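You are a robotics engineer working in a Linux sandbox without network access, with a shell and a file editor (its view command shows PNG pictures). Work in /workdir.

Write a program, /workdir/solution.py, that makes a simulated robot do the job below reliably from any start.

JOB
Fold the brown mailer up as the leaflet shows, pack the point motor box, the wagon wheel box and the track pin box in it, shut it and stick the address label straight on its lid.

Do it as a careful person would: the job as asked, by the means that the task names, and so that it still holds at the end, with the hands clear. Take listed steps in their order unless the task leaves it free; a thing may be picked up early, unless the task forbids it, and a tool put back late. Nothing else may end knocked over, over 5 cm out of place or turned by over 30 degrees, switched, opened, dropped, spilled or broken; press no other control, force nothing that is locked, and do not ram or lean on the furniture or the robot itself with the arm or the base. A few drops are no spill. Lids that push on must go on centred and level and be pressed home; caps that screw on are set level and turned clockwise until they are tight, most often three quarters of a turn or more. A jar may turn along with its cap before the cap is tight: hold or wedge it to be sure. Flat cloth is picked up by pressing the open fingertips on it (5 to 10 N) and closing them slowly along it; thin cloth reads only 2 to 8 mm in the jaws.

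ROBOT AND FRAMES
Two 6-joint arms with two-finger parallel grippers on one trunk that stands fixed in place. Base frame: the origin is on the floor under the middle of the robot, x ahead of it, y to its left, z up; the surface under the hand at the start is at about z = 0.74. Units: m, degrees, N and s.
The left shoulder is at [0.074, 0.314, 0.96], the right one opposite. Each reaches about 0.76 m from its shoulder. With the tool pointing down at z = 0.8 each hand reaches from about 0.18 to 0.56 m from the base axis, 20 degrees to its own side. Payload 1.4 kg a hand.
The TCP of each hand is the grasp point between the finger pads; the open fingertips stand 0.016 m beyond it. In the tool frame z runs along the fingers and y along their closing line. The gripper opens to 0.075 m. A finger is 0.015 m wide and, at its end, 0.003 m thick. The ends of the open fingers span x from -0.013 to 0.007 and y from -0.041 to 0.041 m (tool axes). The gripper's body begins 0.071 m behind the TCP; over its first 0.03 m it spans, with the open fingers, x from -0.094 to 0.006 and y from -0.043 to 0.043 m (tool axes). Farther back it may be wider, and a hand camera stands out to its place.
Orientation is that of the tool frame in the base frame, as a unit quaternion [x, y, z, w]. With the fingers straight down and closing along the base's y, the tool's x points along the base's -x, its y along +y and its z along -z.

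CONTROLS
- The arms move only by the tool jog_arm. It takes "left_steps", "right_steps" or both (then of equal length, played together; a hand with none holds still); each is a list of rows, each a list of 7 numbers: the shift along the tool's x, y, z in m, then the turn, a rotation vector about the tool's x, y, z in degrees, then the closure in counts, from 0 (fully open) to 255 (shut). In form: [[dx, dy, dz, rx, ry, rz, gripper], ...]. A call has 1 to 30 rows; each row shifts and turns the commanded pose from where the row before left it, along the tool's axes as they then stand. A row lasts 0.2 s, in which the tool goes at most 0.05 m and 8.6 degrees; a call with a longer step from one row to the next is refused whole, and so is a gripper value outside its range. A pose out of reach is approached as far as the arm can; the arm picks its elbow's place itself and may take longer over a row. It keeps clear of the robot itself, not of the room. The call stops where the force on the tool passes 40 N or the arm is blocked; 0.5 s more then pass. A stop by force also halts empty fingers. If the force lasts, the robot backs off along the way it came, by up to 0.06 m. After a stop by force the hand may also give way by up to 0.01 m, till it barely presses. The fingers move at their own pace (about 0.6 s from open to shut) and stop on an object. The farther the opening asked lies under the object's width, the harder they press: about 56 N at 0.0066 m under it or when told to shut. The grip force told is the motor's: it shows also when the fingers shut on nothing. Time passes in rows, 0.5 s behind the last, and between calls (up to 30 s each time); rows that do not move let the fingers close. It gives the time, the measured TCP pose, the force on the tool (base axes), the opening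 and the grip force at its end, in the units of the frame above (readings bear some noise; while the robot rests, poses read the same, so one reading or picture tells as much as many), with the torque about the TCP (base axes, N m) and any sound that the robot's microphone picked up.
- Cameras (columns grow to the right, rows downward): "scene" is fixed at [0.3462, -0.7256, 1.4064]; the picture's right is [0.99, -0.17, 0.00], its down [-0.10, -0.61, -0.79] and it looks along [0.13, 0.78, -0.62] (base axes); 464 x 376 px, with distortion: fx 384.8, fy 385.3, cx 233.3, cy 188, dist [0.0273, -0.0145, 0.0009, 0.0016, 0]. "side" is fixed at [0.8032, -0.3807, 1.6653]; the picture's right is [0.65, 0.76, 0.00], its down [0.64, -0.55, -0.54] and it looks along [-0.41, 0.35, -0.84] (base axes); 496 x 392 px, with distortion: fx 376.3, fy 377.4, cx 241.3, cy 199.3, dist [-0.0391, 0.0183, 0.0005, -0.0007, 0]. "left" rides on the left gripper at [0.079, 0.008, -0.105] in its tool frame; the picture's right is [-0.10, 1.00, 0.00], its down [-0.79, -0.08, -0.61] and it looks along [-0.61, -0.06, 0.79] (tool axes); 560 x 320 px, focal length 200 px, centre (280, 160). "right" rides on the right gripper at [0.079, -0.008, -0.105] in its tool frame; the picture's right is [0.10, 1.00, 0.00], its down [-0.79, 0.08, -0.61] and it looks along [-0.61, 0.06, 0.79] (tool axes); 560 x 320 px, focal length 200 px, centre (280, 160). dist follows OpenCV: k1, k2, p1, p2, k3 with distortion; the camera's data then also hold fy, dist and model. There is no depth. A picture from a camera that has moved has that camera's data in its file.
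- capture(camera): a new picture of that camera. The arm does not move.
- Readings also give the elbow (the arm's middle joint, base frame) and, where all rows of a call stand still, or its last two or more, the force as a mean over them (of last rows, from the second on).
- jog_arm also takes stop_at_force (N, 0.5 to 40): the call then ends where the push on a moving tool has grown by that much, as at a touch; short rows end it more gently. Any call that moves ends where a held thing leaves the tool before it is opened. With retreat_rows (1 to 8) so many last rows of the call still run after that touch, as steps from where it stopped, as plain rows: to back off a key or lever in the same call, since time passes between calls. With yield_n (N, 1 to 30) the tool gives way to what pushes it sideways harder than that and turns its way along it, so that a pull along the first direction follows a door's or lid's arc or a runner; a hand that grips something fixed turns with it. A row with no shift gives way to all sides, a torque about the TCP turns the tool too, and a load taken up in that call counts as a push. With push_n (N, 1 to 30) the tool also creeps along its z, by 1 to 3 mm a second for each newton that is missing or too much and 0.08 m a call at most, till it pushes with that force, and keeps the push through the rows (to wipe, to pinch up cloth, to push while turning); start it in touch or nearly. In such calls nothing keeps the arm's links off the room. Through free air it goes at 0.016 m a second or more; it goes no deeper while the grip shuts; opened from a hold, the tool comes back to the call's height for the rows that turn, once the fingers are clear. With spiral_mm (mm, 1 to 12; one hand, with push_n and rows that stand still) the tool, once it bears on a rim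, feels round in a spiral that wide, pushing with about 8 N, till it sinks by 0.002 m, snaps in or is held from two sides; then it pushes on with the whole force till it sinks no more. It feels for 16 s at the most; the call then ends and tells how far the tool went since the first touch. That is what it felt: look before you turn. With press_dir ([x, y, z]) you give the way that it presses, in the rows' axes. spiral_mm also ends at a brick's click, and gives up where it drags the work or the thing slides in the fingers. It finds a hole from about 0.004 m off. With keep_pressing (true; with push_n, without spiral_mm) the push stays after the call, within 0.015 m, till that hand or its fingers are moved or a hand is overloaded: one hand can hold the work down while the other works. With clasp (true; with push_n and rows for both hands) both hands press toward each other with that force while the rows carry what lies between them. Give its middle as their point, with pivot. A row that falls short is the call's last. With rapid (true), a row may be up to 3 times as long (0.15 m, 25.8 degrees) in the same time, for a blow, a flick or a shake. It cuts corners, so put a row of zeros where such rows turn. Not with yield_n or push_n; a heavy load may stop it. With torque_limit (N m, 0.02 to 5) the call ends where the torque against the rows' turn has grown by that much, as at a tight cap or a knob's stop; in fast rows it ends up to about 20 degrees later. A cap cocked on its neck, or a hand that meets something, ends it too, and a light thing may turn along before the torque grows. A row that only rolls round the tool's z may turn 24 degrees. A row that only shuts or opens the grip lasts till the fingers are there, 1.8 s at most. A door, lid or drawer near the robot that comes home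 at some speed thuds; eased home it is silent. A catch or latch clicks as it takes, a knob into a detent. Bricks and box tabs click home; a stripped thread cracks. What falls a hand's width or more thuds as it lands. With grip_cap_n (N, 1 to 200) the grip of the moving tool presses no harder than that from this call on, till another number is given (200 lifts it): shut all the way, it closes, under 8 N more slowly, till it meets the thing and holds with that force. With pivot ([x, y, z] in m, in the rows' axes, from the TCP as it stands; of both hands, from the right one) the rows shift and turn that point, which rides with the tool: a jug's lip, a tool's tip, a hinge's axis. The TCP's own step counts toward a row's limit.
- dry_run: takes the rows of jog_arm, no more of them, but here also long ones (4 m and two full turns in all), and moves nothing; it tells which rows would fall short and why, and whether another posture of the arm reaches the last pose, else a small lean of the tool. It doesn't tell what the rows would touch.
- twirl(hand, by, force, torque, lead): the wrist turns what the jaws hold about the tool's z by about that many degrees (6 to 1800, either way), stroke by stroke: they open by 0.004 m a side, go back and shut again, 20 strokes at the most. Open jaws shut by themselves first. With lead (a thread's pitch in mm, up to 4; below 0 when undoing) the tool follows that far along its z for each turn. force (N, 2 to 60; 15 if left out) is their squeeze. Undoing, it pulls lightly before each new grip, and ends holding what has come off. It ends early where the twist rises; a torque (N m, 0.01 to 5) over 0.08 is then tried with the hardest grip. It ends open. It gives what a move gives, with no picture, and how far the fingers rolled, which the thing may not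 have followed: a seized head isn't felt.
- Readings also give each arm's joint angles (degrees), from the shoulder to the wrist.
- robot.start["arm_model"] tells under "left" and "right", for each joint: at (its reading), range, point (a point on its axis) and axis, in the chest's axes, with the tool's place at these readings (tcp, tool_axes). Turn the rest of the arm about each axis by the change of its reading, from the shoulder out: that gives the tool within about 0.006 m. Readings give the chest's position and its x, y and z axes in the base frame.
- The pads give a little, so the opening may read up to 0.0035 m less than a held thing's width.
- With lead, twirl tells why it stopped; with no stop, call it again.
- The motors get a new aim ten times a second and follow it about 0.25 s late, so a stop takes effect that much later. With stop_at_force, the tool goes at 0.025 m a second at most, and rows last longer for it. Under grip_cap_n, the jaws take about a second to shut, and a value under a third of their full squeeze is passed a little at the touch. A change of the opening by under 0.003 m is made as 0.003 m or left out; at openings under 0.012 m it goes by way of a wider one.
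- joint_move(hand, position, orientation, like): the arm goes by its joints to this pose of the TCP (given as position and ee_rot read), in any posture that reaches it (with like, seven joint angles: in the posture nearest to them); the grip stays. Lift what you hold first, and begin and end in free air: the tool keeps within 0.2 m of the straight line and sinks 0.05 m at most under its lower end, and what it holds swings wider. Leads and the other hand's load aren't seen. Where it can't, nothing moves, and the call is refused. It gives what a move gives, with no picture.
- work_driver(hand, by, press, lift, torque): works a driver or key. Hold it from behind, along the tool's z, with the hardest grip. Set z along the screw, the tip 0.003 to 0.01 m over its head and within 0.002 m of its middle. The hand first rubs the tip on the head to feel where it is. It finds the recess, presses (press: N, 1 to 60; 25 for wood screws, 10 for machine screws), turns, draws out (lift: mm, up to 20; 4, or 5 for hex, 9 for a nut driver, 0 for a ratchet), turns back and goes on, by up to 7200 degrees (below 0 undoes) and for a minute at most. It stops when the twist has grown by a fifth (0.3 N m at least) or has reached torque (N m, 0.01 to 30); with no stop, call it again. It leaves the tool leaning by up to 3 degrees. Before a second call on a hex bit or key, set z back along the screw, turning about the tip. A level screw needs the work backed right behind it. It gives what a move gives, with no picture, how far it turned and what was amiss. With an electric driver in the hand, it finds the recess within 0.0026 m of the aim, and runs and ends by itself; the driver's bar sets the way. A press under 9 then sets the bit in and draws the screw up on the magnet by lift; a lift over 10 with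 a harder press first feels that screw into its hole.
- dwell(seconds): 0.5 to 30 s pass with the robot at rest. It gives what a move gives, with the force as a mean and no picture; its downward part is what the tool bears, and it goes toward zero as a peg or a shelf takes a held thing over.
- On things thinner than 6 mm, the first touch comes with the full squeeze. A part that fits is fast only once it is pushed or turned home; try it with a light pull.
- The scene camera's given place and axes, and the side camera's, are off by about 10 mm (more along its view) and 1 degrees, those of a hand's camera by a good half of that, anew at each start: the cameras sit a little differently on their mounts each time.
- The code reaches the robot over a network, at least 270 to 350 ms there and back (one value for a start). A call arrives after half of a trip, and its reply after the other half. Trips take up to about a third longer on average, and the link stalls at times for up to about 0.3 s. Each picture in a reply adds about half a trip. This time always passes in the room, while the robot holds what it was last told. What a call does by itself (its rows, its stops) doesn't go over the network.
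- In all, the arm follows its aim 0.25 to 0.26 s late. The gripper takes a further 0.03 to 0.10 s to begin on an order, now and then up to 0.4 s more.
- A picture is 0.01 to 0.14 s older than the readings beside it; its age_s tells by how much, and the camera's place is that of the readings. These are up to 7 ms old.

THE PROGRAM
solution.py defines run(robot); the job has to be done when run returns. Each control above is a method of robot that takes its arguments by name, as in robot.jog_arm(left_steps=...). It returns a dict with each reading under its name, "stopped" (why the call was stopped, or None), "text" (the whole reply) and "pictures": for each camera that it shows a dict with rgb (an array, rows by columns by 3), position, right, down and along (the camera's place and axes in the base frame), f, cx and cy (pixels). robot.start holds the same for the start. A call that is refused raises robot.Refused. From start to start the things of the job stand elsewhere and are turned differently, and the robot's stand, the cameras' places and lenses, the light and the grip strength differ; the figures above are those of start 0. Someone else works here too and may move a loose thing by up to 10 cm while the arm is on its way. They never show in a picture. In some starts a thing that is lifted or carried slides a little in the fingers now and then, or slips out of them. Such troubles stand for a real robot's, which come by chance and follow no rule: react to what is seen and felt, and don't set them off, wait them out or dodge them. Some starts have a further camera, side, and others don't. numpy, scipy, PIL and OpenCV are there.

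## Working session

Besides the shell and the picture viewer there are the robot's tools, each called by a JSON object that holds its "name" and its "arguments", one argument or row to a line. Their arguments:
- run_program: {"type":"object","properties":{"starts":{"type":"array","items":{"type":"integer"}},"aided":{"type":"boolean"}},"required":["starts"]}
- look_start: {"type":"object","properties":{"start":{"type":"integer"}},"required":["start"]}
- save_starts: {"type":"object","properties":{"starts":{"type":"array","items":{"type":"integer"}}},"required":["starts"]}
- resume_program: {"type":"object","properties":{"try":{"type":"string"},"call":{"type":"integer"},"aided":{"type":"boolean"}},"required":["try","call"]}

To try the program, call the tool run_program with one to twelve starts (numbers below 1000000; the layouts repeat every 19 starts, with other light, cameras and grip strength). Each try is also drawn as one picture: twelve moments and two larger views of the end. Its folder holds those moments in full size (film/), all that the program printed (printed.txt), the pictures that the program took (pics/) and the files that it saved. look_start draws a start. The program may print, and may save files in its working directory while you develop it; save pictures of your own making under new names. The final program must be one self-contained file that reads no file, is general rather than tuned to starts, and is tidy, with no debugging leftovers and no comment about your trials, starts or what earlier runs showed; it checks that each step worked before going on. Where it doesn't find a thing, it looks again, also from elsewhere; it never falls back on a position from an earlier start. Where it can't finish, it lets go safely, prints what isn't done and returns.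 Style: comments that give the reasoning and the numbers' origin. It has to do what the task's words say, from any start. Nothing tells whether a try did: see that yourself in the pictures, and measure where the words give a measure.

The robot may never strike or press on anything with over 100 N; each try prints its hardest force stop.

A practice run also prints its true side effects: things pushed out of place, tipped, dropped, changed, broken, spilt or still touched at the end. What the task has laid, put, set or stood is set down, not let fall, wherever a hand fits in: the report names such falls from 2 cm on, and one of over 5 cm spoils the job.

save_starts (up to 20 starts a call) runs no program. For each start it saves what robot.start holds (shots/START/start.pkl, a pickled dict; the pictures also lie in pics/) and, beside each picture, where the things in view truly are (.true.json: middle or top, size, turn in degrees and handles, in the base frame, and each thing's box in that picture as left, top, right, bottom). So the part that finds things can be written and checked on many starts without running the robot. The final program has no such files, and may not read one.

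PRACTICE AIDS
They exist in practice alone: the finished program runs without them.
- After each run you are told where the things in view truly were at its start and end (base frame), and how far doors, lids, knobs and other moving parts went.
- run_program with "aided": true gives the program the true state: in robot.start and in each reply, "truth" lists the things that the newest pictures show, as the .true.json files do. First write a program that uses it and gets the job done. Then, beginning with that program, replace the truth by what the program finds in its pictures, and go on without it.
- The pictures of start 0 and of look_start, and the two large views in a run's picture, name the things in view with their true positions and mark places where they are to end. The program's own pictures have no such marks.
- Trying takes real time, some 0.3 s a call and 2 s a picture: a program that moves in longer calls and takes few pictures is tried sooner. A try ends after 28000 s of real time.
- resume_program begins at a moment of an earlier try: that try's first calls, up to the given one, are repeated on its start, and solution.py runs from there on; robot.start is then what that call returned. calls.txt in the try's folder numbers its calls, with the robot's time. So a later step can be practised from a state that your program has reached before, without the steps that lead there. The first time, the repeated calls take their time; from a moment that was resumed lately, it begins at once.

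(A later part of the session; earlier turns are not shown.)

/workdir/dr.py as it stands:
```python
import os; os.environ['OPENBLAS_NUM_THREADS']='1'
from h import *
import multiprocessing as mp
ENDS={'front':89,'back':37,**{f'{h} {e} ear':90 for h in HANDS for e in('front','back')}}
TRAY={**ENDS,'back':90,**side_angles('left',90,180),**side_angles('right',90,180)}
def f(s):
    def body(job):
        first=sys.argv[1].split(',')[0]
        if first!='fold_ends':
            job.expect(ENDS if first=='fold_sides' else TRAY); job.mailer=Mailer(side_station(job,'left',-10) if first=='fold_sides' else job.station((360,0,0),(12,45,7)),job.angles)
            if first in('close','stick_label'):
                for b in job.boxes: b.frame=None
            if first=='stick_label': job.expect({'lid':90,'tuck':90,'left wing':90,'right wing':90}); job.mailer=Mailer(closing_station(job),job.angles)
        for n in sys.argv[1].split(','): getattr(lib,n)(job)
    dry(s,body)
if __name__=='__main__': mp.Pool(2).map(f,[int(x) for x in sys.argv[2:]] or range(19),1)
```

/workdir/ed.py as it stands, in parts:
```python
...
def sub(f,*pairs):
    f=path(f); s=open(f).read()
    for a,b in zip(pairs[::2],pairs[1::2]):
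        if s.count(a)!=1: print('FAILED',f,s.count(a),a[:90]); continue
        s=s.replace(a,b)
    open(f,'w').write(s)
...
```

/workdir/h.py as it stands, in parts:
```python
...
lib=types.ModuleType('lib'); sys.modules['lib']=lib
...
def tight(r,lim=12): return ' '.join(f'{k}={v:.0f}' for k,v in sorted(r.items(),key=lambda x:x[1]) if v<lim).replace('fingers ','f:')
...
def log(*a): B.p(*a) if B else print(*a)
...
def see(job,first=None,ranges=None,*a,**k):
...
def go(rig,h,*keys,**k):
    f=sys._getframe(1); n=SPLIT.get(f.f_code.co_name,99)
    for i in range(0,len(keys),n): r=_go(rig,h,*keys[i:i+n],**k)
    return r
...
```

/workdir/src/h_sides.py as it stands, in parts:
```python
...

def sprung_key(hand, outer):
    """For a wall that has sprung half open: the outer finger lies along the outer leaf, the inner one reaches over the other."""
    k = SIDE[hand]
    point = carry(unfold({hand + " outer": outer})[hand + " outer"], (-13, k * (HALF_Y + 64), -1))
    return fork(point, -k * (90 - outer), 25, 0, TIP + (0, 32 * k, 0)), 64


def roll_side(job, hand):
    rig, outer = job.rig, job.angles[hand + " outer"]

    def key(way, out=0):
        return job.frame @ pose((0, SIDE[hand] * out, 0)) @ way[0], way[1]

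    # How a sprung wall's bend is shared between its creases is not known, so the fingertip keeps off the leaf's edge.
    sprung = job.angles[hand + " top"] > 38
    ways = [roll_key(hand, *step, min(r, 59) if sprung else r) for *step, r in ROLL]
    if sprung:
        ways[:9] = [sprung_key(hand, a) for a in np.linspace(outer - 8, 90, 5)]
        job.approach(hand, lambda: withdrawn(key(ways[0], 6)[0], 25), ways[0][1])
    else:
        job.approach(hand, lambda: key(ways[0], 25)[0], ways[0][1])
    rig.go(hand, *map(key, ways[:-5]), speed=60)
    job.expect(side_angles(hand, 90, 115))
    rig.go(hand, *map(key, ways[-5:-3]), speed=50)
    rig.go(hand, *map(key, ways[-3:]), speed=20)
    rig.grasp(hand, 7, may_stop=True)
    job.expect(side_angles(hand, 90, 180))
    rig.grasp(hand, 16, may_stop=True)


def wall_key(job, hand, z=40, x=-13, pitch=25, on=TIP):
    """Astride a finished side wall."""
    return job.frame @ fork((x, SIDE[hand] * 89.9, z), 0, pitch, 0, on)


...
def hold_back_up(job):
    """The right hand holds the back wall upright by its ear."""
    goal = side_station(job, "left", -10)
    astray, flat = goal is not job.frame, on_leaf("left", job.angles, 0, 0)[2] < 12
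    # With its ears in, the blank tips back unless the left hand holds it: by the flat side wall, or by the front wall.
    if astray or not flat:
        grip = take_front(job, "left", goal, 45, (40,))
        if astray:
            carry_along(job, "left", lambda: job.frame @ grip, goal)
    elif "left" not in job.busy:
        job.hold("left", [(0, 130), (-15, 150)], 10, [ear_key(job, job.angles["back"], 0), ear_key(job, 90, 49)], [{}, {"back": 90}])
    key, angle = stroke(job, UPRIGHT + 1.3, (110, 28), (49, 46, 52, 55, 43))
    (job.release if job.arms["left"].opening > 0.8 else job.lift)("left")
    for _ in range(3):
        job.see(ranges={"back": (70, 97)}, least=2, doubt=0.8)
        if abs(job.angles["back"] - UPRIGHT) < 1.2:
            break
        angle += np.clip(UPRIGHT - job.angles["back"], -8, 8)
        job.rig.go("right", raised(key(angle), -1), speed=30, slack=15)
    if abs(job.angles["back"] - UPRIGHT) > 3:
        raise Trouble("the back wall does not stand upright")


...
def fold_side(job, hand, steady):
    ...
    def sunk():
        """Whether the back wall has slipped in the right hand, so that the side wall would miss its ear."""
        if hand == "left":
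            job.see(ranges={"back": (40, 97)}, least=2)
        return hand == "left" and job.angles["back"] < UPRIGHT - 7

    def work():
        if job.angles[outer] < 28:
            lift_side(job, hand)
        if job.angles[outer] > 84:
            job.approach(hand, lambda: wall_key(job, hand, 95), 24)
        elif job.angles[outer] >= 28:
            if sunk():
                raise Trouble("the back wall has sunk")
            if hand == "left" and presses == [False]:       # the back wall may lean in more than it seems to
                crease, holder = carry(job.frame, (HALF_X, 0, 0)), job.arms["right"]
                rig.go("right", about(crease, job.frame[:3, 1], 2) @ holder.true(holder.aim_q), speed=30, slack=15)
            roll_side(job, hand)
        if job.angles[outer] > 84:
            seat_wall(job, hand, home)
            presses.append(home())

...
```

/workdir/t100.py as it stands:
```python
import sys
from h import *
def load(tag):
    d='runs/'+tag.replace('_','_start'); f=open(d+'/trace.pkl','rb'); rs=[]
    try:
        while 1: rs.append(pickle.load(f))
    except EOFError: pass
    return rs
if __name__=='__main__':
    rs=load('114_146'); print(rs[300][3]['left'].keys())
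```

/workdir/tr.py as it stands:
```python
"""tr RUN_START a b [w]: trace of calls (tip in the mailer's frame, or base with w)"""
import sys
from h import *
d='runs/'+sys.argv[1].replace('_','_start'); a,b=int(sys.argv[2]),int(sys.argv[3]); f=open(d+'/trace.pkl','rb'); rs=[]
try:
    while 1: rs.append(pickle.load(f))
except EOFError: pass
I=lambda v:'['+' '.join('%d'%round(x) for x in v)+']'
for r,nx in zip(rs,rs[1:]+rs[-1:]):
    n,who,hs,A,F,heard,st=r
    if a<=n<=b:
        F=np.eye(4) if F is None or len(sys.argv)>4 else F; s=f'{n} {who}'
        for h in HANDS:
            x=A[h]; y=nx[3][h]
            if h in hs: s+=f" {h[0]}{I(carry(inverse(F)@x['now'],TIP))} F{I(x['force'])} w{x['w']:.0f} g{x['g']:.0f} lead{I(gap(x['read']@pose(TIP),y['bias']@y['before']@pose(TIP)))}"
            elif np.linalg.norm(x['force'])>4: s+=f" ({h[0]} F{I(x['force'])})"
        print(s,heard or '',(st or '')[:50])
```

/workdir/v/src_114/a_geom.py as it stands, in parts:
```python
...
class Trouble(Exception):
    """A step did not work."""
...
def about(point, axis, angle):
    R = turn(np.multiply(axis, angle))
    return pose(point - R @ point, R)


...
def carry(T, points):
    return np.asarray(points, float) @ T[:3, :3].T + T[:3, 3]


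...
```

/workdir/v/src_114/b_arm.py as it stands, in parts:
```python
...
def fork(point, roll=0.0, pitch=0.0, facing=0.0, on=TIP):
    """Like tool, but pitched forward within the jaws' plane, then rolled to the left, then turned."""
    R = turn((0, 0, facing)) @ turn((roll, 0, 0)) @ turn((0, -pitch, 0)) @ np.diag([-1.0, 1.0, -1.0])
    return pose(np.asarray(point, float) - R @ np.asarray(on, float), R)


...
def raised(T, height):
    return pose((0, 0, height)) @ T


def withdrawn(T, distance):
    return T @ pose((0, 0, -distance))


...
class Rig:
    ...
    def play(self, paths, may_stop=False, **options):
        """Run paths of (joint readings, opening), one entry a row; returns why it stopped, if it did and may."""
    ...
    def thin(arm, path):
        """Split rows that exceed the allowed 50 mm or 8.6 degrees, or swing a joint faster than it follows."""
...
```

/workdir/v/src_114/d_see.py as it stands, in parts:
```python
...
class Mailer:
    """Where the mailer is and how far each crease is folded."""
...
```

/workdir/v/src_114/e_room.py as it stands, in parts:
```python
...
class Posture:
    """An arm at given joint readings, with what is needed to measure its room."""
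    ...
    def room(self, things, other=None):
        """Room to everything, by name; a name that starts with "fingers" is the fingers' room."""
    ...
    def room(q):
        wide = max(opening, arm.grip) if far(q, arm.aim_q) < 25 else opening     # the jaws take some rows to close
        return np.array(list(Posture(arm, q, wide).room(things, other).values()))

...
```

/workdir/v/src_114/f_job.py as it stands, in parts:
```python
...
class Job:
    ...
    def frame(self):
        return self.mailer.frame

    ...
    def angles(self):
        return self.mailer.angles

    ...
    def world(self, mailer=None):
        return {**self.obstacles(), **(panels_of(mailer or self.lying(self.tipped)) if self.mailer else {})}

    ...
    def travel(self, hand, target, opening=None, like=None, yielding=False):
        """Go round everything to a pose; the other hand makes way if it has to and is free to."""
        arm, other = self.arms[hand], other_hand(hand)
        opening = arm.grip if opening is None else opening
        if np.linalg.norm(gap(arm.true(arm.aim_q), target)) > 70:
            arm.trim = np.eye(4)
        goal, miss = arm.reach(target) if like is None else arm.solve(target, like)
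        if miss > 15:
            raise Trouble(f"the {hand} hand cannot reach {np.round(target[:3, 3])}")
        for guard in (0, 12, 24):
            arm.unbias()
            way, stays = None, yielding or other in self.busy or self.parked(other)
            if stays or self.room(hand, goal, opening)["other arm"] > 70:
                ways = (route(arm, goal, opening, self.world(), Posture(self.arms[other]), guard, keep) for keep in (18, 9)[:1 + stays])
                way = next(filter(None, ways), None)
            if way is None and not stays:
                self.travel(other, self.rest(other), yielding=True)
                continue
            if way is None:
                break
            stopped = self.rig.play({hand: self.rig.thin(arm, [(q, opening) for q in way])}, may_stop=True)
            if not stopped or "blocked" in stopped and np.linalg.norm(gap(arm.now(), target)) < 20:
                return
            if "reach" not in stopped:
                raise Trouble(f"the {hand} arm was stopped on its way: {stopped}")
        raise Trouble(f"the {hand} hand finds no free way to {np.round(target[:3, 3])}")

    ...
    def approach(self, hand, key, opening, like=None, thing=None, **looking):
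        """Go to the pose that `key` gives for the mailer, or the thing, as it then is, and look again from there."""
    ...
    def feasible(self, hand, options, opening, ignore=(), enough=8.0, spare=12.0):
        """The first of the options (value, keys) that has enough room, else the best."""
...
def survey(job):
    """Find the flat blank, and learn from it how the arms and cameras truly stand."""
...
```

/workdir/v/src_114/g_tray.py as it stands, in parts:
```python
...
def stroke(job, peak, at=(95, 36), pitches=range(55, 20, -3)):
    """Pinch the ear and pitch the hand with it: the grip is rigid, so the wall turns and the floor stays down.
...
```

```bash
cd /workdir && ./lg 114_156 ears back 40 200; python3 tr.py 114_156 196 222 w | cut -c1-200; ./lg 114_142 back front 30 170;  ./lg 114_145 front twisted 30 170
```

```text
CHECK ears 180 282s cpu14 [347 6] 4
[197] check 2v 0.84/441 moved[2.5 4.3 -0.7] e[-2 2 0] back=25/25
[199] approach 1v 0.75/114 e[-2 2 -0] back=25/25
[212] check 2v 0.79/397 moved[2 3.9 -0.5] e[-2 2 -1] back=39/39
 STOP 213 stopped in row 5 (right hand): the force on the tool passed its limit at 43 N (the readings are from after the
 !! moving the mailer: the right arm was stopped on its way: stopped in row 5 (right hand): the force on the tool passed its limit at 43 N (the readings are from after the stop); the commanded pose is
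[220] check 4v 0.86/1012 moved[-43.9 -16.8 -3.9] e[-1 1 -0] 
[222] approach 1v 0.78/120 e[-0 2 -0] RBear=91/86
[230] drive 1v 0.80/291 moved[-16.3 1.2 0 ] e[3 4 -0] RBear=91/86
[232] drive 1v 0.80/288 moved[0.4 -1.5 4.5] e[-1 4 -1] RBear=91/86
[234] drive 1v 0.78/281 moved[-15.7 -1 1.9] e[3 4 -0] RBear=91/86
[236] drive 1v 0.78/279 moved[-12 -2.7 3.9] e[2 5 -0] RBear=91/86
[238] drive 1v 0.81/293 moved[-8.7 -4.2 4.1] e[1 4 -0] back=39/33
[240] drive 1v 0.83/300 moved[-7.9 -5.9 6.7] e[2 4 -0] back=39/32
[243] drive 2v 0.88/508 moved[-21.2 -12.1 11.2] e[1 2 0] back=39/32
[245] check 1v 0.90/333 e[0 3 0] back=39/32
[248] approach 2v 0.84/456 e[0 2 0] back=39/32
 bear 0 5 [-0.1 1 3.5] 757.6
[297] check 1v 0.85/296 e[0 3 -0] 
CHECK back 297 468s cpu24 [441 3] 1
198 travel:133 approach:168 r[433 -76 812] F[-3 -2 0] w22 g0 lead[0 1 2 0 0 0]  
200 approach:175 stroke:220 r[434 -76 813] F[-2 -1 0] w22 g0 lead[0 1 1 0 1 0]  
201 settle:386 approach:176 r[438 -72 813] F[-2 -1 1] w22 g0 lead[-5 -2 1 -1 2 0]  
202 settle:386 approach:176 r[439 -71 810] F[2 1 -1] w22 g0 lead[-10 -6 4 -1 2 0]  
203 settle:386 approach:176 r[436 -74 811] F[2 1 -1] w22 g0 lead[-12 -7 7 -2 3 0]  
204 stroke:222 raise_back:242 r[416 -81 788] F[-1 0 1] w22 g0 lead[0 0 -1 0 0 0]  
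205 settle:386 stroke:223 r[426 -75 781] F[0 0 -1] w22 g0 lead[0 0 -1 0 0 0]  
206 grasp:389 pinch:393 r[427 -75 781] F[1 0 0] w2 g58 lead[0 0 0 0 0 0]  
207 stroke:226 raise_back:242 r[380 -75 773] F[-2 -1 8] w2 g58 lead[-1 -2 -3 0 1 0]  
208 raise_back:245 insist:291 r[417 -74 783] F[-2 -1 3] w2 g58 lead[-2 -1 -1 0 1 0]  
209 grasp:389 release:253 r[417 -74 783] F[-1 0 0] w16 g0 lead[-2 -1 -1 0 1 0]  
210 release:254 raise_back:247 r[413 -76 815] F[0 0 -1] w16 g0 lead[1 1 3 0 0 0]  
213 travel:133 approach:168 r[382 -98 808] F[-1 -1 1] w2 g58 lead[0 0 0 0 0 0]  stopped in row 5 (right hand): the force on the to
214 let_go:265 insist:286 r[381 -99 807] F[0 0 1] w16 g0 lead[1 1 1 0 0 0]  
215 let_go:272 insist:286 r[377 -103 850] F[-2 -1 0] w16 g0 lead[1 0 1 1 -1 0]  
216 travel:133 park:162 r[271 -472 956] F[1 0 0] w16 g0 lead[-1 2 -6 1 -1 0]  
221 travel:133 approach:168 r[301 -132 756] F[0 -1 0] w0 g45 lead[3 2 1 1 -1 0]  
CHECK back 349 503s cpu23 [433 -68] 4
[366] nip 2v 0.92/319 e[2 -2 0] front=7/9
 touch left 5.4 [-1 4 23]
 bear 0 4 [-0.2 0.7 -0.9] 764.0
 bear 0 4 [-1.6 -1.4 5 ] 763.6
[395] check 2v 0.78/283 e[3 -1 -0] front=47/48
[412] fold 1v 0.71/100 e[0 -3 0] front=150/142 LFear=0/-10 RFear=0/-9
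[422] check 4v 0.88/817 moved[3.7 0.4 0.2] e[3 -2 1] front=85/86 LFear=-19/-19 RFear=-20/-19
[441] fold 1v 0.63/93 moved[-2.7 -1.5 -0.4] e[1 -3 1] front=155/149 LFear=-19/-29 RFear=-20/-29
[451] check 4v 0.88/796 moved[2.5 0.4 0.1] e[3 -3 1] front=91/91 LFear=-37/-37 RFear=-33/-37
CHECK front 451 668s cpu34 [442 -74] 6
CHECK front 424 679s cpu34 [449 5] -4
[425] take_front 1v 0.93/182 e[2 -5 -0] 
[443] check 4v 0.71/755 moved[-29.9 0.2 -0.1] e[-5 -4 -0] TILT32 front=89/82 back=37/32
[444] take_front 1v 0.87/312 moved[-3.4 0.2 0.1] e[-8 -4 0] TILT32 front=89/82 back=38/32
[449] approach 3v 0.64/456 moved[-24.8 15.2 -2.3] e[-4 -5 1] TILT33 front=89/76 back=38/33
[451] approach 1v 0.64/168 e[-6 -5 -0] TILT33 front=89/76
 bear 0 10 [-0.8 -1.3 13.2] 756.9
 bear 0 10 [0 -0.4 13.2] 757.1
 bear 0 10 [0.1 0.4 10.1] 757.4
 !! moving the mailer: the left hand finds no free way to [247 30 850]
[463] check 1v 0.81/298 e[1 -5 0] 
[464] take_front 1v 0.81/298 e[0 -5 0] 
[467] approach 2v 0.71/389 e[1 -6 -0] front=89/76
[479] check 1v 0.86/336 e[1 -5 0] 
[489] approach 1v 0.88/133 moved[2.7 -0.1 0.2] e[2 -5 1] LFear=-23/-23
[502] check 4v 0.80/845 e[2 -5 -0] front=88/89 LFear=93/89
[512] approach 1v 0.94/134 e[3 -1 -0] RFear=-23/-23
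[523] check 2v 0.86/557 moved[-0.6 -3.6 0.5] e[0 -4 0] front=88/88 RFear=90/90
CHECK twisted 523 937s cpu58 [367 -9] -1
```

```bash
cd /workdir && cat > t103.py <<'EOF'
from h import *
from t100 import load
import glob
rs=load('114_156'); job=pickle.load(open('runs/114_start156/ck_ears.pkl','rb'))[1]
r=[r for r in rs if r[0]==210][0]; A=r[3]; F=[r for r in rs if r[0]==213][0][4]
job.mailer=Mailer(F,{**job.angles,'back':39}); arm=job.arms['right']; arm.trim=A['right']['trim']
for w in (16,0): print(w,tight(Posture(arm,A['right']['q'],w).room(job.world()),25))
EOF
python3 t103.py; cat ed.py | head -30; cat mk
```

```text
16 f:right back ear=1
0 f:right back ear=2
import glob,sys
sys.tracebacklimit=0
def path(f): return f if '/' in f else glob.glob('/workdir/src/'+f+'*')[0]
def sub(f,*pairs):
    f=path(f); s=open(f).read()
    for a,b in zip(pairs[::2],pairs[1::2]):
        if s.count(a)!=1: print('FAILED',f,s.count(a),a[:90]); continue
        s=s.replace(a,b)
    open(f,'w').write(s)
def cut(f,a,b,new):
    f=path(f); s=open(f).read()
    if s.count(a)!=1: return print('FAILED cut',f,s.count(a),a[:90])
    i=s.index(a); k=s.index(b,i+1) if b else len(s)
    open(f,'w').write(s[:i]+new+s[k:])
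#!/usr/bin/env python3
"""mk 'body' | mk RUN_START:tag 'body' [RUN_START:tag 'body' ...]   ('>stage' in a body runs all stages from there on)"""
import sys,re
ST=['survey','fold_ends','fold_sides','pack','close','stick_label']
a=sys.argv[1:]; a=['',a[0]] if len(a)==1 else a
s="import os; os.environ['OPENBLAS_NUM_THREADS']='1'\nimport sys; sys.path.insert(0,'/workdir')\nimport h as H\nfrom h import *\ncv2.setNumThreads(1)\n"; cases=[]
for i,(ck,body) in enumerate(zip(a[::2],a[1::2])):
    body=re.sub(r'>(\w+)(?:\.\.(\w+))?$',lambda m:'\n'.join(f'{x}(job)' for x in ST[ST.index(m[1]):ST.index(m[2] or ST[-1])+1]),body)
    s+=f"def body{i}(job):\n"+''.join('    '+l+'\n' for l in body.split('\n')); p=None
    if ck:
        d,t=ck.split(':'); p=f"/workdir/runs/{d.replace('_','_start')}/ck_{t}.pkl"
        print(d,[l[:22] for l in open(p.rsplit('/',1)[0]+'/log.txt') if l.startswith('CHECK '+t+' ')])
    cases.append(f"({p!r},body{i})")
open('/workdir/solution.py','w').write(s+f"def run(robot): pick(robot,[{','.join(cases)}])\n")
```

```bash
cd /workdir && cat > e1.py <<'EOF'
from ed import *
sub('f_job','''            stopped = self.rig.play({hand: self.rig.thin(arm, [(q, opening) for q in way])}, may_stop=True)
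''','''            rows = self.rig.thin(arm, [(q, opening) for q in way])
            if opening < arm.grip and min(self.room(hand, arm.aim_q, opening).values()) < 6:
                rows = [(q, arm.grip) for q, _ in rows[:3]] + (rows[3:] or rows[-1:])   # the jaws may still be astride card
            stopped = self.rig.play({hand: rows}, may_stop=True)
''')
sub('h_sides','''    key, angle = stroke(job, UPRIGHT + 1.3, (110, 28), (49, 46, 52, 55, 43))
''','''    key, angle = stroke(job, UPRIGHT + 1.3, (110, 28), (49, 46, 52, 55, 43))

    def splay():
        """The mailer will swing by up to 8 degrees about the ear's crease, which brings the wrists too close; so this one swings ahead."""
        job.rig.go("right", about(carry(job.frame, (HALF_X, -EAR_Y, 0)), UP, 6) @ raised(key(angle), -1), speed=30, slack=15)

    splay()
''','''        job.rig.go("right", raised(key(angle), -1), speed=30, slack=15)
''','''        splay()
''','''def sprung_key(hand, outer):''','''def sprung_key(hand, outer, pitch=25):''',
'''    return fork(point, -k * (90 - outer), 25, 0, TIP + (0, 32 * k, 0)), 64''','''    return fork(point, -k * (90 - outer), pitch, 0, TIP + (0, 32 * k, 0)), 64''',
'''        ways[:9] = [sprung_key(hand, a) for a in np.linspace(outer - 8, 90, 5)]
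''','''        options = [(p, [(withdrawn(key(sprung_key(hand, outer - 8, p), 6)[0], 25), job.mailer)]) for p in (25, 20, 15, 10)]
        pitch = job.feasible(hand, options, 64, FINGERS_ON_CARD, 4, 0)
        ways[:9] = [sprung_key(hand, a, p) for a, p in np.linspace((outer - 8, pitch), (90, 25), 5)]
''','''            job.see(ranges={"back": (40, 97)}, least=2)
''','''            job.see(ranges={"back": (40, 97), **({outer: (20, 70)} if 38 < job.angles[top] < 70 else {})}, least=2)
''','''        if job.angles[outer] > 84:
            job.approach(hand, lambda: wall_key(job, hand, 95), 24)
        elif job.angles[outer] >= 28:
''','''        if job.angles[outer] > 84:
            job.approach(hand, lambda: wall_key(job, hand, 95), 24)
        elif job.angles[outer] >= 28:
''')
EOF
python3 e1.py; python3 dr.py fold_ends,fold_sides 2>&1 | cut -c1-330
```

```text
0 ears(345,-0,0) back(429,-0,0) front(429,-0,0) twisted(365,-10,0) left(365,-10,0) tray(365,-10,0) | Job.press:r:right back ear=5 Job.lift:r:right back ear=5 hold_back_up:r:right wing=5 lift_side:r:right wing=5 Job.release:r:right wing=5
1 ears(345,0,-0) back(427,22,-0) front(427,22,-0) twisted(362,10,-2) left(362,10,-2) tray(365,110,-0) | hold_back_up:r:right wing=5 lift_side:r:right wing=5 Job.release:r:right wing=5 fold:l:other arm=6 Job.lift:r:other arm=6
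2 ears(345,-0,0) back(429,-22,0) front(429,-22,0) twisted(365,-20,0) left(365,-20,0) tray(365,10,0) | hold_back_up:r:right wing=5 lift_side:r:right wing=5 Job.release:r:right wing=5
3 ears(363,-0,-0) back(454,-0,-0) front(454,-0,-0) twisted(365,-10,-0) left(365,-10,-0) tray(365,-10,-0) | hold_back_up:r:right wing=5 lift_side:r:right wing=5 Job.release:r:right wing=5 Job.press:r:right back ear=6 Job.lift:r:right back ear=6
4 ears(345,-0,0) back(436,-0,0) front(436,-0,0) twisted(365,-10,0) left(365,-10,0) tray(365,-10,0) | Job.press:r:right back ear=5 Job.lift:r:right back ear=5 hold_back_up:r:right wing=5 lift_side:r:right wing=5 Job.release:r:right wing=5
5 ears(345,-10,-0) back(430,-34,3) front(430,-34,3) twisted(365,-10,0) left(365,-10,0) tray(365,-10,0) | hold_back_up:r:right wing=5 lift_side:r:right wing=5 Job.release:r:right wing=5
6 ears(309,-50,-0) back(430,-11,-0) front(430,-11,-0) twisted(365,-50,-1) left(365,-50,-1) tray(365,20,-0) | hold_back_up:r:right wing=5 lift_side:r:right wing=5 Job.release:r:right wing=5
7 ears(345,20,0) back(430,56,0) front(430,56,0) twisted(368,10,0) left(368,10,0) tray(368,130,-1) | hold_back_up:r:right wing=5 lift_side:r:right wing=5 Job.release:r:right wing=5 Job.press:r:right back ear=5 Job.lift:r:right back ear=5
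8 ears(368,0,-0) back(457,0,-0) front(457,0,-0) twisted(368,-10,-0) left(368,-10,-0) tray(368,30,-0) | hold_back_up:r:right wing=5 lift_side:r:right wing=5 Job.release:r:right wing=5
9 ears(345,-0,-0) back(424,-68,5) front(424,-68,5) twisted(365,-30,0) left(365,-30,0) tray(365,10,0) | hold_back_up:r:right wing=5 lift_side:r:right wing=5 Job.release:r:right wing=5
10 ears(345,-0,0) back(429,-0,0) front(429,-0,0) twisted(365,-10,0) left(365,-10,0) tray(365,-10,0) | Job.press:r:right back ear=5 Job.lift:r:right back ear=5 hold_back_up:r:right wing=5 lift_side:r:right wing=5 Job.release:r:right wing=5
11 ears(327,-0,0) back(430,-0,0) front(430,-0,0) twisted(365,-10,0) left(365,-10,0) tray(365,50,0) | Job.press:r:right back ear=5 Job.lift:r:right back ear=5 hold_back_up:r:right wing=5 lift_side:r:right wing=5 Job.release:r:right wing=5
12 ears(345,-0,0) back(429,-0,0) front(429,-0,0) twisted(365,-10,0) left(365,-10,0) tray(365,-10,0) | Job.press:r:right back ear=5 Job.lift:r:right back ear=5 hold_back_up:r:right wing=5 lift_side:r:right wing=5 Job.release:r:right wing=5
13 ears(354,-0,0) back(448,-0,0) front(448,-0,0) twisted(365,-10,0) left(365,-10,0) tray(365,-10,0) | hold_back_up:r:right wing=5 lift_side:r:right wing=5 Job.release:r:right wing=5 Job.press:r:right back ear=5 Job.lift:r:right back ear=5
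15 ears(328,-10,2) back(430,-0,0) front(430,-0,0) twisted(365,-10,0) left(365,-10,0) tray(365,80,0) | Job.press:r:right back ear=5 Job.lift:r:right back ear=5 hold_back_up:r:right wing=5 lift_side:r:right wing=5 Job.release:r:right wing=5
14 ears(327,-0,2) back(430,-34,0) front(430,-34,0) twisted(365,-30,0) left(365,-30,0) tray(365,20,0) | hold_back_up:r:right wing=5 lift_side:r:right wing=5 Job.release:r:right wing=5 Job.press:l:left back ear=5 Job.lift:l:left back ear=5
17 ears(354,-20,2) back(442,-101,0) front(442,-101,0) twisted(365,-40,0) left(365,-40,0) tray(365,10,0) | hold_back_up:r:right wing=5 lift_side:r:right wing=5 Job.release:r:right wing=5 Job.press:l:left back ear=5 Job.lift:l:left back ear=5
16 ears(322,20,0) back(427,0,0) front(427,0,0) twisted(365,-10,0) left(365,-10,0) tray(365,70,1) | hold_back_up:r:right wing=5 lift_side:r:right wing=5 Job.release:r:right wing=5 Job.press:r:right back ear=5 Job.lift:r:right back ear=5
18 ears(340,-10,-0) back(430,11,-0) front(430,11,-0) twisted(365,-10,-1) left(365,-10,-1) tray(368,90,-0) | hold_back_up:r:right wing=5 lift_side:r:right wing=5 Job.release:r:right wing=5
```

```bash
cd /workdir && cp -r src v/src_115 && cat > body.txt <<'EOF'
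survey(job)
mode=int(job.frame[0,3]*7)%5; log('MODE',mode); real=H.lib.seat_wall
def forced(job,hand,home):
    if hand==HANDS[mode-1]: H.lib.seat_wall=real; raise Trouble('forced')
    real(job,hand,home)
if mode in (1,2): H.lib.seat_wall=forced
>fold_ends
EOF
./mk "$(cat body.txt)"; cat solution.py
```

```text
import os; os.environ['OPENBLAS_NUM_THREADS']='1'
import sys; sys.path.insert(0,'/workdir')
import h as H
from h import *
cv2.setNumThreads(1)
def body0(job):
    survey(job)
    mode=int(job.frame[0,3]*7)%5; log('MODE',mode); real=H.lib.seat_wall
    def forced(job,hand,home):
        if hand==HANDS[mode-1]: H.lib.seat_wall=real; raise Trouble('forced')
        real(job,hand,home)
    if mode in (1,2): H.lib.seat_wall=forced
    fold_ends(job)
    fold_sides(job)
    pack(job)
    close(job)
    stick_label(job)
def run(robot): pick(robot,[(None,body0)])
```

{"name": "run_program", "arguments": {
  "starts": [146,157,158,159,160,161,162,163,164,165,166,167],
  "aided": true
}}

```text
start 146: the program ran to its end; ended at 319 s after 243 calls; force stops 0; side effects: none; picture: runs/115_start146/film.png
truly, at the start (base frame, m): brown mailer middle [0.427, -0.017, 0.741], turned -85.0 degrees; point motor box middle [0.391, 0.358, 0.754], turned 107.0 degrees; brown mailer inside top [0.431, -0.017, 0.743], turned -85.0 degrees; wagon wheel box middle [0.47, 0.382, 0.754], turned 107.0 degrees; track pin box middle [0.548, 0.406, 0.754], turned 107.0 degrees; address label middle [0.546, -0.372, 0.815], turned -90.0 degrees; order board middle [0.468, 0.382, 0.743], turned 107.0 degrees; brown mailer right inner wall middle [0.447, -0.225, 0.741], turned to 0.0 degrees (shut 90.0, open 0.0); brown mailer right wall top middle [0.443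, -0.186, 0.741], turned to 0.0 degrees (shut 90.0, open 0.0); brown mailer right front ear middle [0.347, -0.14, 0.741], turned to -0.0 degrees (shut 90.0, open 0.0); label feeder middle [0.589, -0.371, 0.777], turned -90.0 degrees; brown mailer right outer wall middle [0.439, -0.147, 0.741], turned to -0.0 degrees (shut 90.0, open 0.0); brown mailer right back ear middle [0.529, -0.123, 0.741], turned to 0.0 degrees (shut 90.0, open 0.0); brown mailer left inner wall middle [0.408, 0.191, 0.741], turned to 0.0 degrees (shut 90.0, open 0.0)
truly, at the end (base frame, m): brown mailer middle [0.355, -0.002, 0.742], turned -91.0 degrees; point motor box middle [0.391, 0.358, 0.754], turned 107.0 degrees; brown mailer inside top [0.359, -0.002, 0.743], turned -91.0 degrees; wagon wheel box middle [0.47, 0.382, 0.754], turned 107.0 degrees; track pin box middle [0.548, 0.406, 0.754], turned 107.0 degrees; address label middle [0.546, -0.372, 0.815], turned -90.0 degrees; order board middle [0.468, 0.382, 0.743], turned 107.0 degrees; brown mailer left inner wall middle [0.359, 0.207, 0.743], turned to 0.0 degrees (shut 90.0, open 0.0); brown mailer left wall top middle [0.358, 0.168, 0.742], turned to 0.8 degrees (shut 90.0, open 0.0); brown mailer left outer wall middle [0.357, 0.128, 0.742], turned to 0.3 degrees (shut 90.0, open 0.0); brown mailer left front ear middle [0.265, 0.115, 0.742], turned to 0.4 degrees (shut 90.0, open 0.0); brown mailer right inner wall middle [0.351, -0.211, 0.742], turned to 0.2 degrees (shut 90.0, open 0.0); brown mailer left back ear middle [0.433, 0.086, 0.78], turned to 90.7 degrees (shut 90.0, open 0.0); brown mailer left lid wing middle [0.528, 0.104, 0.797], turned to 0.4 degrees (shut 90.0, open 0.0); brown mailer right wall top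 middle [0.351, -0.172, 0.742], turned to 0.7 degrees (shut 90.0, open 0.0); label feeder middle [0.589, -0.371, 0.777], turned -90.0 degrees
truly, parts that move: brown mailer right inner wall turns from 90 (shut) to 0 (open) degrees: 0 at the start, 0 to 0.2 on the way, 0.2 at the end; brown mailer right wall top turns from 90 (shut) to 0 (open) degrees: 0 at the start, 0 to 1.3 on the way, 0.7 at the end; brown mailer right front ear turns from 90 (shut) to 0 (open) degrees: -0 at the start, -0 to 0.2 on the way, 0.2 at the end; brown mailer right outer wall turns from 90 (shut) to 0 (open) degrees: -0 at the start, -0.1 to 0.1 on the way, -0 at the end; brown mailer right back ear turns from 90 (shut) to 0 (open) degrees: 0 at the start, 0 to 164.5 on the way, 88.6 at the end; brown mailer left inner wall turns from 90 (shut) to 0 (open) degrees: 0 at the start, 0 to 0.1 on the way, 0 at the end; brown mailer left wall top turns from 90 (shut) to 0 (open) degrees: 0 at the start, 0 to 1.1 on the way, 0.8 at the end; brown mailer left outer wall turns from 90 (shut) to 0 (open) degrees: -0 at the start, -0.1 to 0.3 on the way, 0.3 at the end

start 157: the program ran to its end; ended at 1369 s after 944 calls; force stops 1, the hardest at 40 N; side effects: none; picture: runs/115_start157/film.png
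truly, at the start (base frame, m): brown mailer middle [0.361, -0.071, 0.741], turned -117.0 degrees; point motor box middle [0.461, 0.304, 0.754], turned 51.0 degrees; brown mailer inside top [0.365, -0.072, 0.743], turned -117.0 degrees; wagon wheel box middle [0.525, 0.252, 0.754], turned 51.0 degrees; track pin box middle [0.588, 0.2, 0.754], turned 51.0 degrees; address label middle [0.44, -0.477, 0.815], turned -58.0 degrees; brown mailer right outer wall middle [0.302, -0.186, 0.741], turned to -0.0 degrees (shut 90.0, open 0.0); brown mailer right wall top middle [0.284, -0.222, 0.741], turned to 0.0 degrees (shut 90.0, open 0.0); brown mailer right front ear middle [0.227, -0.132, 0.741], turned to -0.0 degrees (shut 90.0, open 0.0); brown mailer right back ear middle [0.391, -0.215, 0.741], turned to 0.0 degrees (shut 90.0, open 0.0); brown mailer right inner wall middle [0.266, -0.257, 0.741], turned to 0.0 degrees (shut 90.0, open 0.0); brown mailer front wall middle [0.279, -0.029, 0.741], turned to 0.0 degrees (shut 90.0, open 0.0); brown mailer back wall middle [0.444, -0.113, 0.741], turned to -0.0 degrees (shut 90.0, open 0.0); brown mailer right lid wing middle [0.476, -0.252, 0.741], turned to 0.0 degrees (shut 90.0, open 0.0); brown mailer lid middle [0.526, -0.155, 0.741], turned to -0.0 degrees (shut 90.0, open 0.0); brown mailer left front ear middle [0.332, 0.074, 0.741], turned to -0.0 degrees (shut 90.0, open 0.0)
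truly, at the end (base frame, m): address label middle [0.462, -0.035, 0.814], turned -95.0 degrees; label feeder middle [0.477, -0.454, 0.777], turned -58.0 degrees; order board middle [0.525, 0.253, 0.743], turned 50.0 degrees; brown mailer left wall top middle [0.475, 0.08, 0.814], turned to 93.0 degrees (shut 90.0, open 0.0); brown mailer left inner wall middle [0.475, 0.077, 0.778], turned to 86.6 degrees (shut 90.0, open 0.0); brown mailer front wall middle [0.411, -0.005, 0.778], turned to 89.4 degrees (shut 90.0, open 0.0); brown mailer tuck flap middle [0.414, -0.005, 0.777], turned to 88.2 degrees (shut 90.0, open 0.0); brown mailer lid middle [0.468, -0.01, 0.812], turned to 91.4 degrees (shut 90.0, open 0.0); brown mailer right wall top middle [0.461, -0.099, 0.814], turned to 94.7 degrees (shut 90.0, open 0.0)
truly, parts that move: brown mailer right outer wall turns from 90 (shut) to 0 (open) degrees: -0 at the start, -1.9 to 90.3 on the way, 89.7 at the end; brown mailer right wall top turns from 90 (shut) to 0 (open) degrees: 0 at the start, -0.6 to 99.3 on the way, 94.7 at the end; brown mailer right front ear turns from 90 (shut) to 0 (open) degrees: -0 at the start, -53 to 161.8 on the way, 89.5 at the end; brown mailer right back ear turns from 90 (shut) to 0 (open) degrees: 0 at the start, 0 to 163.2 on the way, 89.5 at the end; brown mailer right inner wall turns from 90 (shut) to 0 (open) degrees: 0 at the start, -0.6 to 107 on the way, 84.7 at the end; brown mailer front wall turns from 90 (shut) to 0 (open) degrees: 0 at the start, 0 to 156.4 on the way, 89.4 at the end; brown mailer back wall turns from 90 (shut) to 0 (open) degrees: -0 at the start, -0 to 92.4 on the way, 91 at the end; brown mailer right lid wing turns from 90 (shut) to 0 (open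) degrees: 0 at the start, -1.3 to 91.4 on the way, 89.2 at the end

start 158: the program ran to its end; ended at 1389 s after 993 calls; force stops 0; side effects: none; picture: runs/115_start158/film.png
truly, at the start (base frame, m): brown mailer middle [0.265, -0.067, 0.741], turned -111.0 degrees; point motor box middle [0.327, 0.282, 0.754], turned 124.0 degrees; brown mailer inside top [0.269, -0.068, 0.743], turned -111.0 degrees; wagon wheel box middle [0.395, 0.328, 0.754], turned 124.0 degrees; track pin box middle [0.463, 0.374, 0.754], turned 124.0 degrees; address label middle [0.375, -0.424, 0.815], turned -68.0 degrees; brown mailer front wall middle [0.179, -0.034, 0.741], turned to 0.0 degrees (shut 90.0, open 0.0); brown mailer back wall middle [0.352, -0.1, 0.741], turned to -0.0 degrees (shut 90.0, open 0.0); brown mailer right outer wall middle [0.219, -0.188, 0.741], turned to -0.0 degrees (shut 90.0, open 0.0); brown mailer right front ear middle [0.139, -0.142, 0.741], turned to -0.0 degrees (shut 90.0, open 0.0); brown mailer right back ear middle [0.31, -0.207, 0.741], turned to 0.0 degrees (shut 90.0, open 0.0); brown mailer right wall top middle [0.205, -0.226, 0.741], turned to 0.0 degrees (shut 90.0, open 0.0); brown mailer left outer wall middle [0.311, 0.055, 0.741], turned to -0.0 degrees (shut 90.0, open 0.0); brown mailer left front ear middle [0.22, 0.073, 0.741], turned to -0.0 degrees (shut 90.0, open 0.0); brown mailer left back ear middle [0.392, 0.008, 0.741], turned to 0.0 degrees (shut 90.0, open 0.0); brown mailer right inner wall middle [0.191, -0.262, 0.741], turned to 0.0 degrees (shut 90.0, open 0.0)
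truly, at the end (base frame, m): address label middle [0.464, -0.035, 0.814], turned -93.0 degrees; label feeder middle [0.415, -0.407, 0.777], turned -68.0 degrees; order board middle [0.394, 0.331, 0.743], turned 122.0 degrees; brown mailer right wall top middle [0.452, -0.107, 0.814], turned to 94.1 degrees (shut 90.0, open 0.0); brown mailer right outer wall middle [0.452, -0.11, 0.778], turned to 89.6 degrees (shut 90.0, open 0.0); brown mailer right inner wall middle [0.453, -0.103, 0.778], turned to 85.4 degrees (shut 90.0, open 0.0); brown mailer right lid wing middle [0.455, -0.099, 0.785], turned to 89.2 degrees (shut 90.0, open 0.0); brown mailer left wall top middle [0.462, 0.073, 0.814], turned to 94.7 degrees (shut 90.0, open 0.0); brown mailer left outer wall middle [0.462, 0.076, 0.778], turned to 89.7 degrees (shut 90.0, open 0.0); brown mailer left inner wall middle [0.462, 0.069, 0.778], turned to 84.7 degrees (shut 90.0, open 0.0); brown mailer left lid wing middle [0.464, 0.065, 0.785], turned to 89.2 degrees (shut 90.0, open 0.0); brown mailer lid middle [0.457, -0.017, 0.812], turned to 91.4 degrees (shut 90.0, open 0.0); brown mailer front wall middle [0.4, -0.014, 0.778], turned to 89.4 degrees (shut 90.0, open 0.0); brown mailer back wall middle [0.513, -0.02, 0.778], turned to 91.0 degrees (shut 90.0, open 0.0)
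truly, parts that move: brown mailer front wall turns from 90 (shut) to 0 (open) degrees: 0 at the start, 0 to 152.3 on the way, 89.4 at the end; brown mailer back wall turns from 90 (shut) to 0 (open) degrees: -0 at the start, -0 to 92.4 on the way, 91 at the end; brown mailer right outer wall turns from 90 (shut) to 0 (open) degrees: -0 at the start, -1.1 to 90.3 on the way, 89.6 at the end; brown mailer right front ear turns from 90 (shut) to 0 (open) degrees: -0 at the start, -41 to 160.4 on the way, 89.5 at the end; brown mailer right back ear turns from 90 (shut) to 0 (open) degrees: 0 at the start, 0 to 162.7 on the way, 89.5 at the end; brown mailer right wall top turns from 90 (shut) to 0 (open) degrees: 0 at the start, -1.1 to 99.2 on the way, 94.1 at the end; brown mailer left outer wall turns from 90 (shut) to 0 (open) degrees: -0 at the start, -1.8 to 90.3 on the way, 89.7 at the end; brown mailer left front ear turns from 90 (shut) to 0 (open) degrees: -0 at the start, -41 to 161.1 on the way, 89.5 at the end

start 159: the program ran to its end; ended at 1524 s after 1004 calls; force stops 1, the hardest at 40 N; side effects: none; picture: runs/115_start159/film.png
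truly, at the start (base frame, m): brown mailer middle [0.294, 0.077, 0.741], turned -78.0 degrees; point motor box middle [0.357, 0.486, 0.754], turned 73.0 degrees; brown mailer inside top [0.298, 0.078, 0.743], turned -78.0 degrees; wagon wheel box middle [0.435, 0.462, 0.754], turned 73.0 degrees; track pin box middle [0.513, 0.438, 0.754], turned 73.0 degrees; address label middle [0.438, -0.267, 0.815], turned -120.0 degrees; brown mailer front wall middle [0.203, 0.058, 0.741], turned to 0.0 degrees (shut 90.0, open 0.0); brown mailer right front ear middle [0.228, -0.055, 0.741], turned to -0.0 degrees (shut 90.0, open 0.0); brown mailer right outer wall middle [0.321, -0.05, 0.741], turned to -0.0 degrees (shut 90.0, open 0.0); brown mailer right wall top middle [0.329, -0.089, 0.741], turned to 0.0 degrees (shut 90.0, open 0.0); brown mailer back wall middle [0.385, 0.097, 0.741], turned to -0.0 degrees (shut 90.0, open 0.0); brown mailer right back ear middle [0.407, -0.016, 0.741], turned to 0.0 degrees (shut 90.0, open 0.0); brown mailer right inner wall middle [0.337, -0.127, 0.741], turned to 0.0 degrees (shut 90.0, open 0.0); brown mailer left front ear middle [0.18, 0.171, 0.741], turned to -0.0 degrees (shut 90.0, open 0.0); brown mailer left outer wall middle [0.267, 0.204, 0.741], turned to -0.0 degrees (shut 90.0, open 0.0); brown mailer left back ear middle [0.359, 0.209, 0.741], turned to 0.0 degrees (shut 90.0, open 0.0)
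truly, at the end (base frame, m): address label middle [0.454, -0.033, 0.814], turned -89.0 degrees; order board middle [0.434, 0.463, 0.743], turned 73.0 degrees; brown mailer left wall top middle [0.448, 0.08, 0.814], turned to 94.7 degrees (shut 90.0, open 0.0); brown mailer left inner wall middle [0.448, 0.077, 0.778], turned to 84.8 degrees (shut 90.0, open 0.0); brown mailer left lid wing middle [0.45, 0.073, 0.785], turned to 89.1 degrees (shut 90.0, open 0.0); label feeder middle [0.476, -0.288, 0.777], turned -122.0 degrees; brown mailer lid middle [0.45, -0.01, 0.812], turned to 91.5 degrees (shut 90.0, open 0.0); brown mailer front wall middle [0.392, -0.011, 0.778], turned to 89.4 degrees (shut 90.0, open 0.0); brown mailer tuck flap middle [0.395, -0.011, 0.777], turned to 88.2 degrees (shut 90.0, open 0.0)
truly, parts that move: brown mailer front wall turns from 90 (shut) to 0 (open) degrees: 0 at the start, 0 to 152.3 on the way, 89.4 at the end; brown mailer right front ear turns from 90 (shut) to 0 (open) degrees: -0 at the start, -38.4 to 161.2 on the way, 89.5 at the end; brown mailer right outer wall turns from 90 (shut) to 0 (open) degrees: -0 at the start, -0.1 to 90.3 on the way, 89.6 at the end; brown mailer right wall top turns from 90 (shut) to 0 (open) degrees: 0 at the start, -0.3 to 99.4 on the way, 93.8 at the end; brown mailer back wall turns from 90 (shut) to 0 (open) degrees: -0 at the start, -0 to 92.4 on the way, 91 at the end; brown mailer right back ear turns from 90 (shut) to 0 (open) degrees: 0 at the start, 0 to 166 on the way, 89.5 at the end; brown mailer right inner wall turns from 90 (shut) to 0 (open) degrees: 0 at the start, -0.4 to 109.4 on the way, 85.6 at the end; brown mailer left front ear turns from 90 (shut) to 0 (open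) degrees: -0 at the start, -38.4 to 160.1 on the way, 89.5 at the end

start 160: the program ran to its end; ended at 1407 s after 956 calls; force stops 0; side effects: none; picture: runs/115_start160/film.png
truly, at the start (base frame, m): brown mailer middle [0.436, 0.028, 0.741], turned -93.0 degrees; point motor box middle [0.53, 0.509, 0.754], turned -21.0 degrees; brown mailer inside top [0.44, 0.028, 0.743], turned -93.0 degrees; wagon wheel box middle [0.501, 0.432, 0.754], turned -21.0 degrees; track pin box middle [0.471, 0.355, 0.754], turned -21.0 degrees; address label middle [0.488, -0.339, 0.815], turned -86.0 degrees; label feeder middle [0.531, -0.336, 0.777], turned -86.0 degrees; brown mailer right inner wall middle [0.426, -0.18, 0.741], turned to 0.0 degrees (shut 90.0, open 0.0); brown mailer right wall top middle [0.428, -0.141, 0.741], turned to 0.0 degrees (shut 90.0, open 0.0); brown mailer right front ear middle [0.339, -0.082, 0.741], turned to -0.0 degrees (shut 90.0, open 0.0); order board middle [0.501, 0.434, 0.743], turned -21.0 degrees; brown mailer right outer wall middle [0.43, -0.101, 0.741], turned to -0.0 degrees (shut 90.0, open 0.0); brown mailer left inner wall middle [0.446, 0.237, 0.741], turned to 0.0 degrees (shut 90.0, open 0.0); brown mailer right back ear middle [0.522, -0.091, 0.741], turned to 0.0 degrees (shut 90.0, open 0.0)
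truly, at the end (base frame, m): address label middle [0.45, -0.031, 0.814], turned -92.0 degrees; order board middle [0.503, 0.433, 0.743], turned -21.0 degrees; label feeder middle [0.531, -0.336, 0.777], turned -86.0 degrees; brown mailer right wall top middle [0.445, -0.103, 0.814], turned to 94.6 degrees (shut 90.0, open 0.0); brown mailer right outer wall middle [0.445, -0.106, 0.778], turned to 89.7 degrees (shut 90.0, open 0.0)
truly, parts that move: brown mailer right inner wall turns from 90 (shut) to 0 (open) degrees: 0 at the start, -1 to 106.9 on the way, 84.8 at the end; brown mailer right wall top turns from 90 (shut) to 0 (open) degrees: 0 at the start, -1 to 99.2 on the way, 94.6 at the end; brown mailer right front ear turns from 90 (shut) to 0 (open) degrees: -0 at the start, -44.7 to 162.5 on the way, 89.5 at the end; brown mailer right outer wall turns from 90 (shut) to 0 (open) degrees: -0 at the start, -1 to 90.3 on the way, 89.7 at the end; brown mailer left inner wall turns from 90 (shut) to 0 (open) degrees: 0 at the start, 0 to 110.5 on the way, 86.6 at the end; brown mailer right back ear turns from 90 (shut) to 0 (open) degrees: 0 at the start, 0 to 166.9 on the way, 89.5 at the end; brown mailer left wall top turns from 90 (shut) to 0 (open) degrees: 0 at the start, 0 to 99.3 on the way, 93.2 at the end; brown mailer left front ear turns from 90 (shut) to 0 (open) degrees: -0 at the start, -44.7 to 160.8 on the way, 89.5 at the end

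start 161: the program ran to its end; ended at 1311 s after 895 calls; force stops 1, the hardest at 40 N; side effects: none; picture: runs/115_start161/film.png
truly, at the start (base frame, m): brown mailer middle [0.331, -0.071, 0.741], turned -98.0 degrees; point motor box middle [0.609, 0.331, 0.754], turned -46.0 degrees; brown mailer inside top [0.335, -0.072, 0.743], turned -98.0 degrees; wagon wheel box middle [0.55, 0.273, 0.754], turned -46.0 degrees; track pin box middle [0.492, 0.216, 0.754], turned -46.0 degrees; address label middle [0.418, -0.453, 0.815], turned -86.0 degrees; brown mailer front wall middle [0.239, -0.059, 0.741], turned to 0.0 degrees (shut 90.0, open 0.0); brown mailer right front ear middle [0.225, -0.173, 0.741], turned to -0.0 degrees (shut 90.0, open 0.0); brown mailer left front ear middle [0.256, 0.055, 0.741], turned to -0.0 degrees (shut 90.0, open 0.0); brown mailer right outer wall middle [0.314, -0.2, 0.741], turned to -0.0 degrees (shut 90.0, open 0.0); brown mailer left outer wall middle [0.348, 0.058, 0.741], turned to -0.0 degrees (shut 90.0, open 0.0); brown mailer back wall middle [0.424, -0.084, 0.741], turned to -0.0 degrees (shut 90.0, open 0.0); brown mailer right wall top middle [0.309, -0.24, 0.741], turned to 0.0 degrees (shut 90.0, open 0.0); brown mailer left wall top middle [0.354, 0.097, 0.741], turned to 0.0 degrees (shut 90.0, open 0.0); brown mailer right back ear middle [0.407, -0.198, 0.741], turned to 0.0 degrees (shut 90.0, open 0.0); brown mailer left back ear middle [0.437, 0.031, 0.741], turned to 0.0 degrees (shut 90.0, open 0.0)
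truly, at the end (base frame, m): address label middle [0.445, -0.03, 0.814], turned -92.0 degrees; label feeder middle [0.461, -0.45, 0.777], turned -86.0 degrees; brown mailer right wall top middle [0.442, -0.099, 0.814], turned to 94.7 degrees (shut 90.0, open 0.0); order board middle [0.554, 0.274, 0.743], turned -45.0 degrees; brown mailer right outer wall middle [0.442, -0.103, 0.778], turned to 89.7 degrees (shut 90.0, open 0.0); brown mailer right inner wall middle [0.443, -0.095, 0.778], turned to 84.8 degrees (shut 90.0, open 0.0); brown mailer right lid wing middle [0.445, -0.092, 0.785], turned to 89.2 degrees (shut 90.0, open 0.0); brown mailer left wall top middle [0.449, 0.081, 0.814], turned to 93.0 degrees (shut 90.0, open 0.0); brown mailer left outer wall middle [0.449, 0.084, 0.778], turned to 89.6 degrees (shut 90.0, open 0.0); brown mailer left inner wall middle [0.449, 0.077, 0.778], turned to 86.5 degrees (shut 90.0, open 0.0); brown mailer left lid wing middle [0.451, 0.073, 0.785], turned to 89.1 degrees (shut 90.0, open 0.0); brown mailer lid middle [0.446, -0.009, 0.812], turned to 91.4 degrees (shut 90.0, open 0.0); brown mailer front wall middle [0.389, -0.007, 0.778], turned to 89.3 degrees (shut 90.0, open 0.0); brown mailer back wall middle [0.502, -0.011, 0.778], turned to 91.0 degrees (shut 90.0, open 0.0)
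truly, parts that move: brown mailer front wall turns from 90 (shut) to 0 (open) degrees: 0 at the start, 0 to 154.2 on the way, 89.3 at the end; brown mailer right front ear turns from 90 (shut) to 0 (open) degrees: -0 at the start, -44.8 to 160.8 on the way, 89.5 at the end; brown mailer left front ear turns from 90 (shut) to 0 (open) degrees: -0 at the start, -44.8 to 161.1 on the way, 89.5 at the end; brown mailer right outer wall turns from 90 (shut) to 0 (open) degrees: -0 at the start, -0.1 to 90.3 on the way, 89.7 at the end; brown mailer left outer wall turns from 90 (shut) to 0 (open) degrees: -0 at the start, -0.1 to 90.3 on the way, 89.6 at the end; brown mailer back wall turns from 90 (shut) to 0 (open) degrees: -0 at the start, -0.1 to 92.4 on the way, 91 at the end; brown mailer right wall top turns from 90 (shut) to 0 (open) degrees: 0 at the start, -0.3 to 99.5 on the way, 94.7 at the end; brown mailer left wall top turns from 90 (shut) to 0 (open) degrees: 0 at the start, 0 to 99.1 on the way, 93 at the end

start 162: the program ran to its end; ended at 1296 s after 903 calls; force stops 0; side effects: none; picture: runs/115_start162/film.png
truly, at the start (base frame, m): brown mailer middle [0.404, -0.066, 0.741], turned -109.0 degrees; point motor box middle [0.59, 0.319, 0.754], turned 55.0 degrees; brown mailer inside top [0.408, -0.067, 0.743], turned -109.0 degrees; wagon wheel box middle [0.657, 0.271, 0.754], turned 55.0 degrees; track pin box middle [0.723, 0.224, 0.754], turned 55.0 degrees; address label middle [0.527, -0.417, 0.815], turned -69.0 degrees; brown mailer right front ear middle [0.28, -0.146, 0.741], turned to -0.0 degrees (shut 90.0, open 0.0); brown mailer right outer wall middle [0.362, -0.189, 0.741], turned to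 -0.0 degrees (shut 90.0, open 0.0); brown mailer front wall middle [0.316, -0.036, 0.741], turned to 0.0 degrees (shut 90.0, open 0.0); brown mailer right wall top middle [0.35, -0.227, 0.741], turned to 0.0 degrees (shut 90.0, open 0.0); brown mailer right inner wall middle [0.337, -0.264, 0.741], turned to 0.0 degrees (shut 90.0, open 0.0); brown mailer right back ear middle [0.454, -0.205, 0.741], turned to 0.0 degrees (shut 90.0, open 0.0); brown mailer back wall middle [0.492, -0.096, 0.741], turned to -0.0 degrees (shut 90.0, open 0.0); brown mailer left front ear middle [0.355, 0.072, 0.741], turned to -0.0 degrees (shut 90.0, open 0.0); brown mailer left outer wall middle [0.446, 0.057, 0.741], turned to -0.0 degrees (shut 90.0, open 0.0); brown mailer right lid wing middle [0.543, -0.229, 0.741], turned to 0.0 degrees (shut 90.0, open 0.0)
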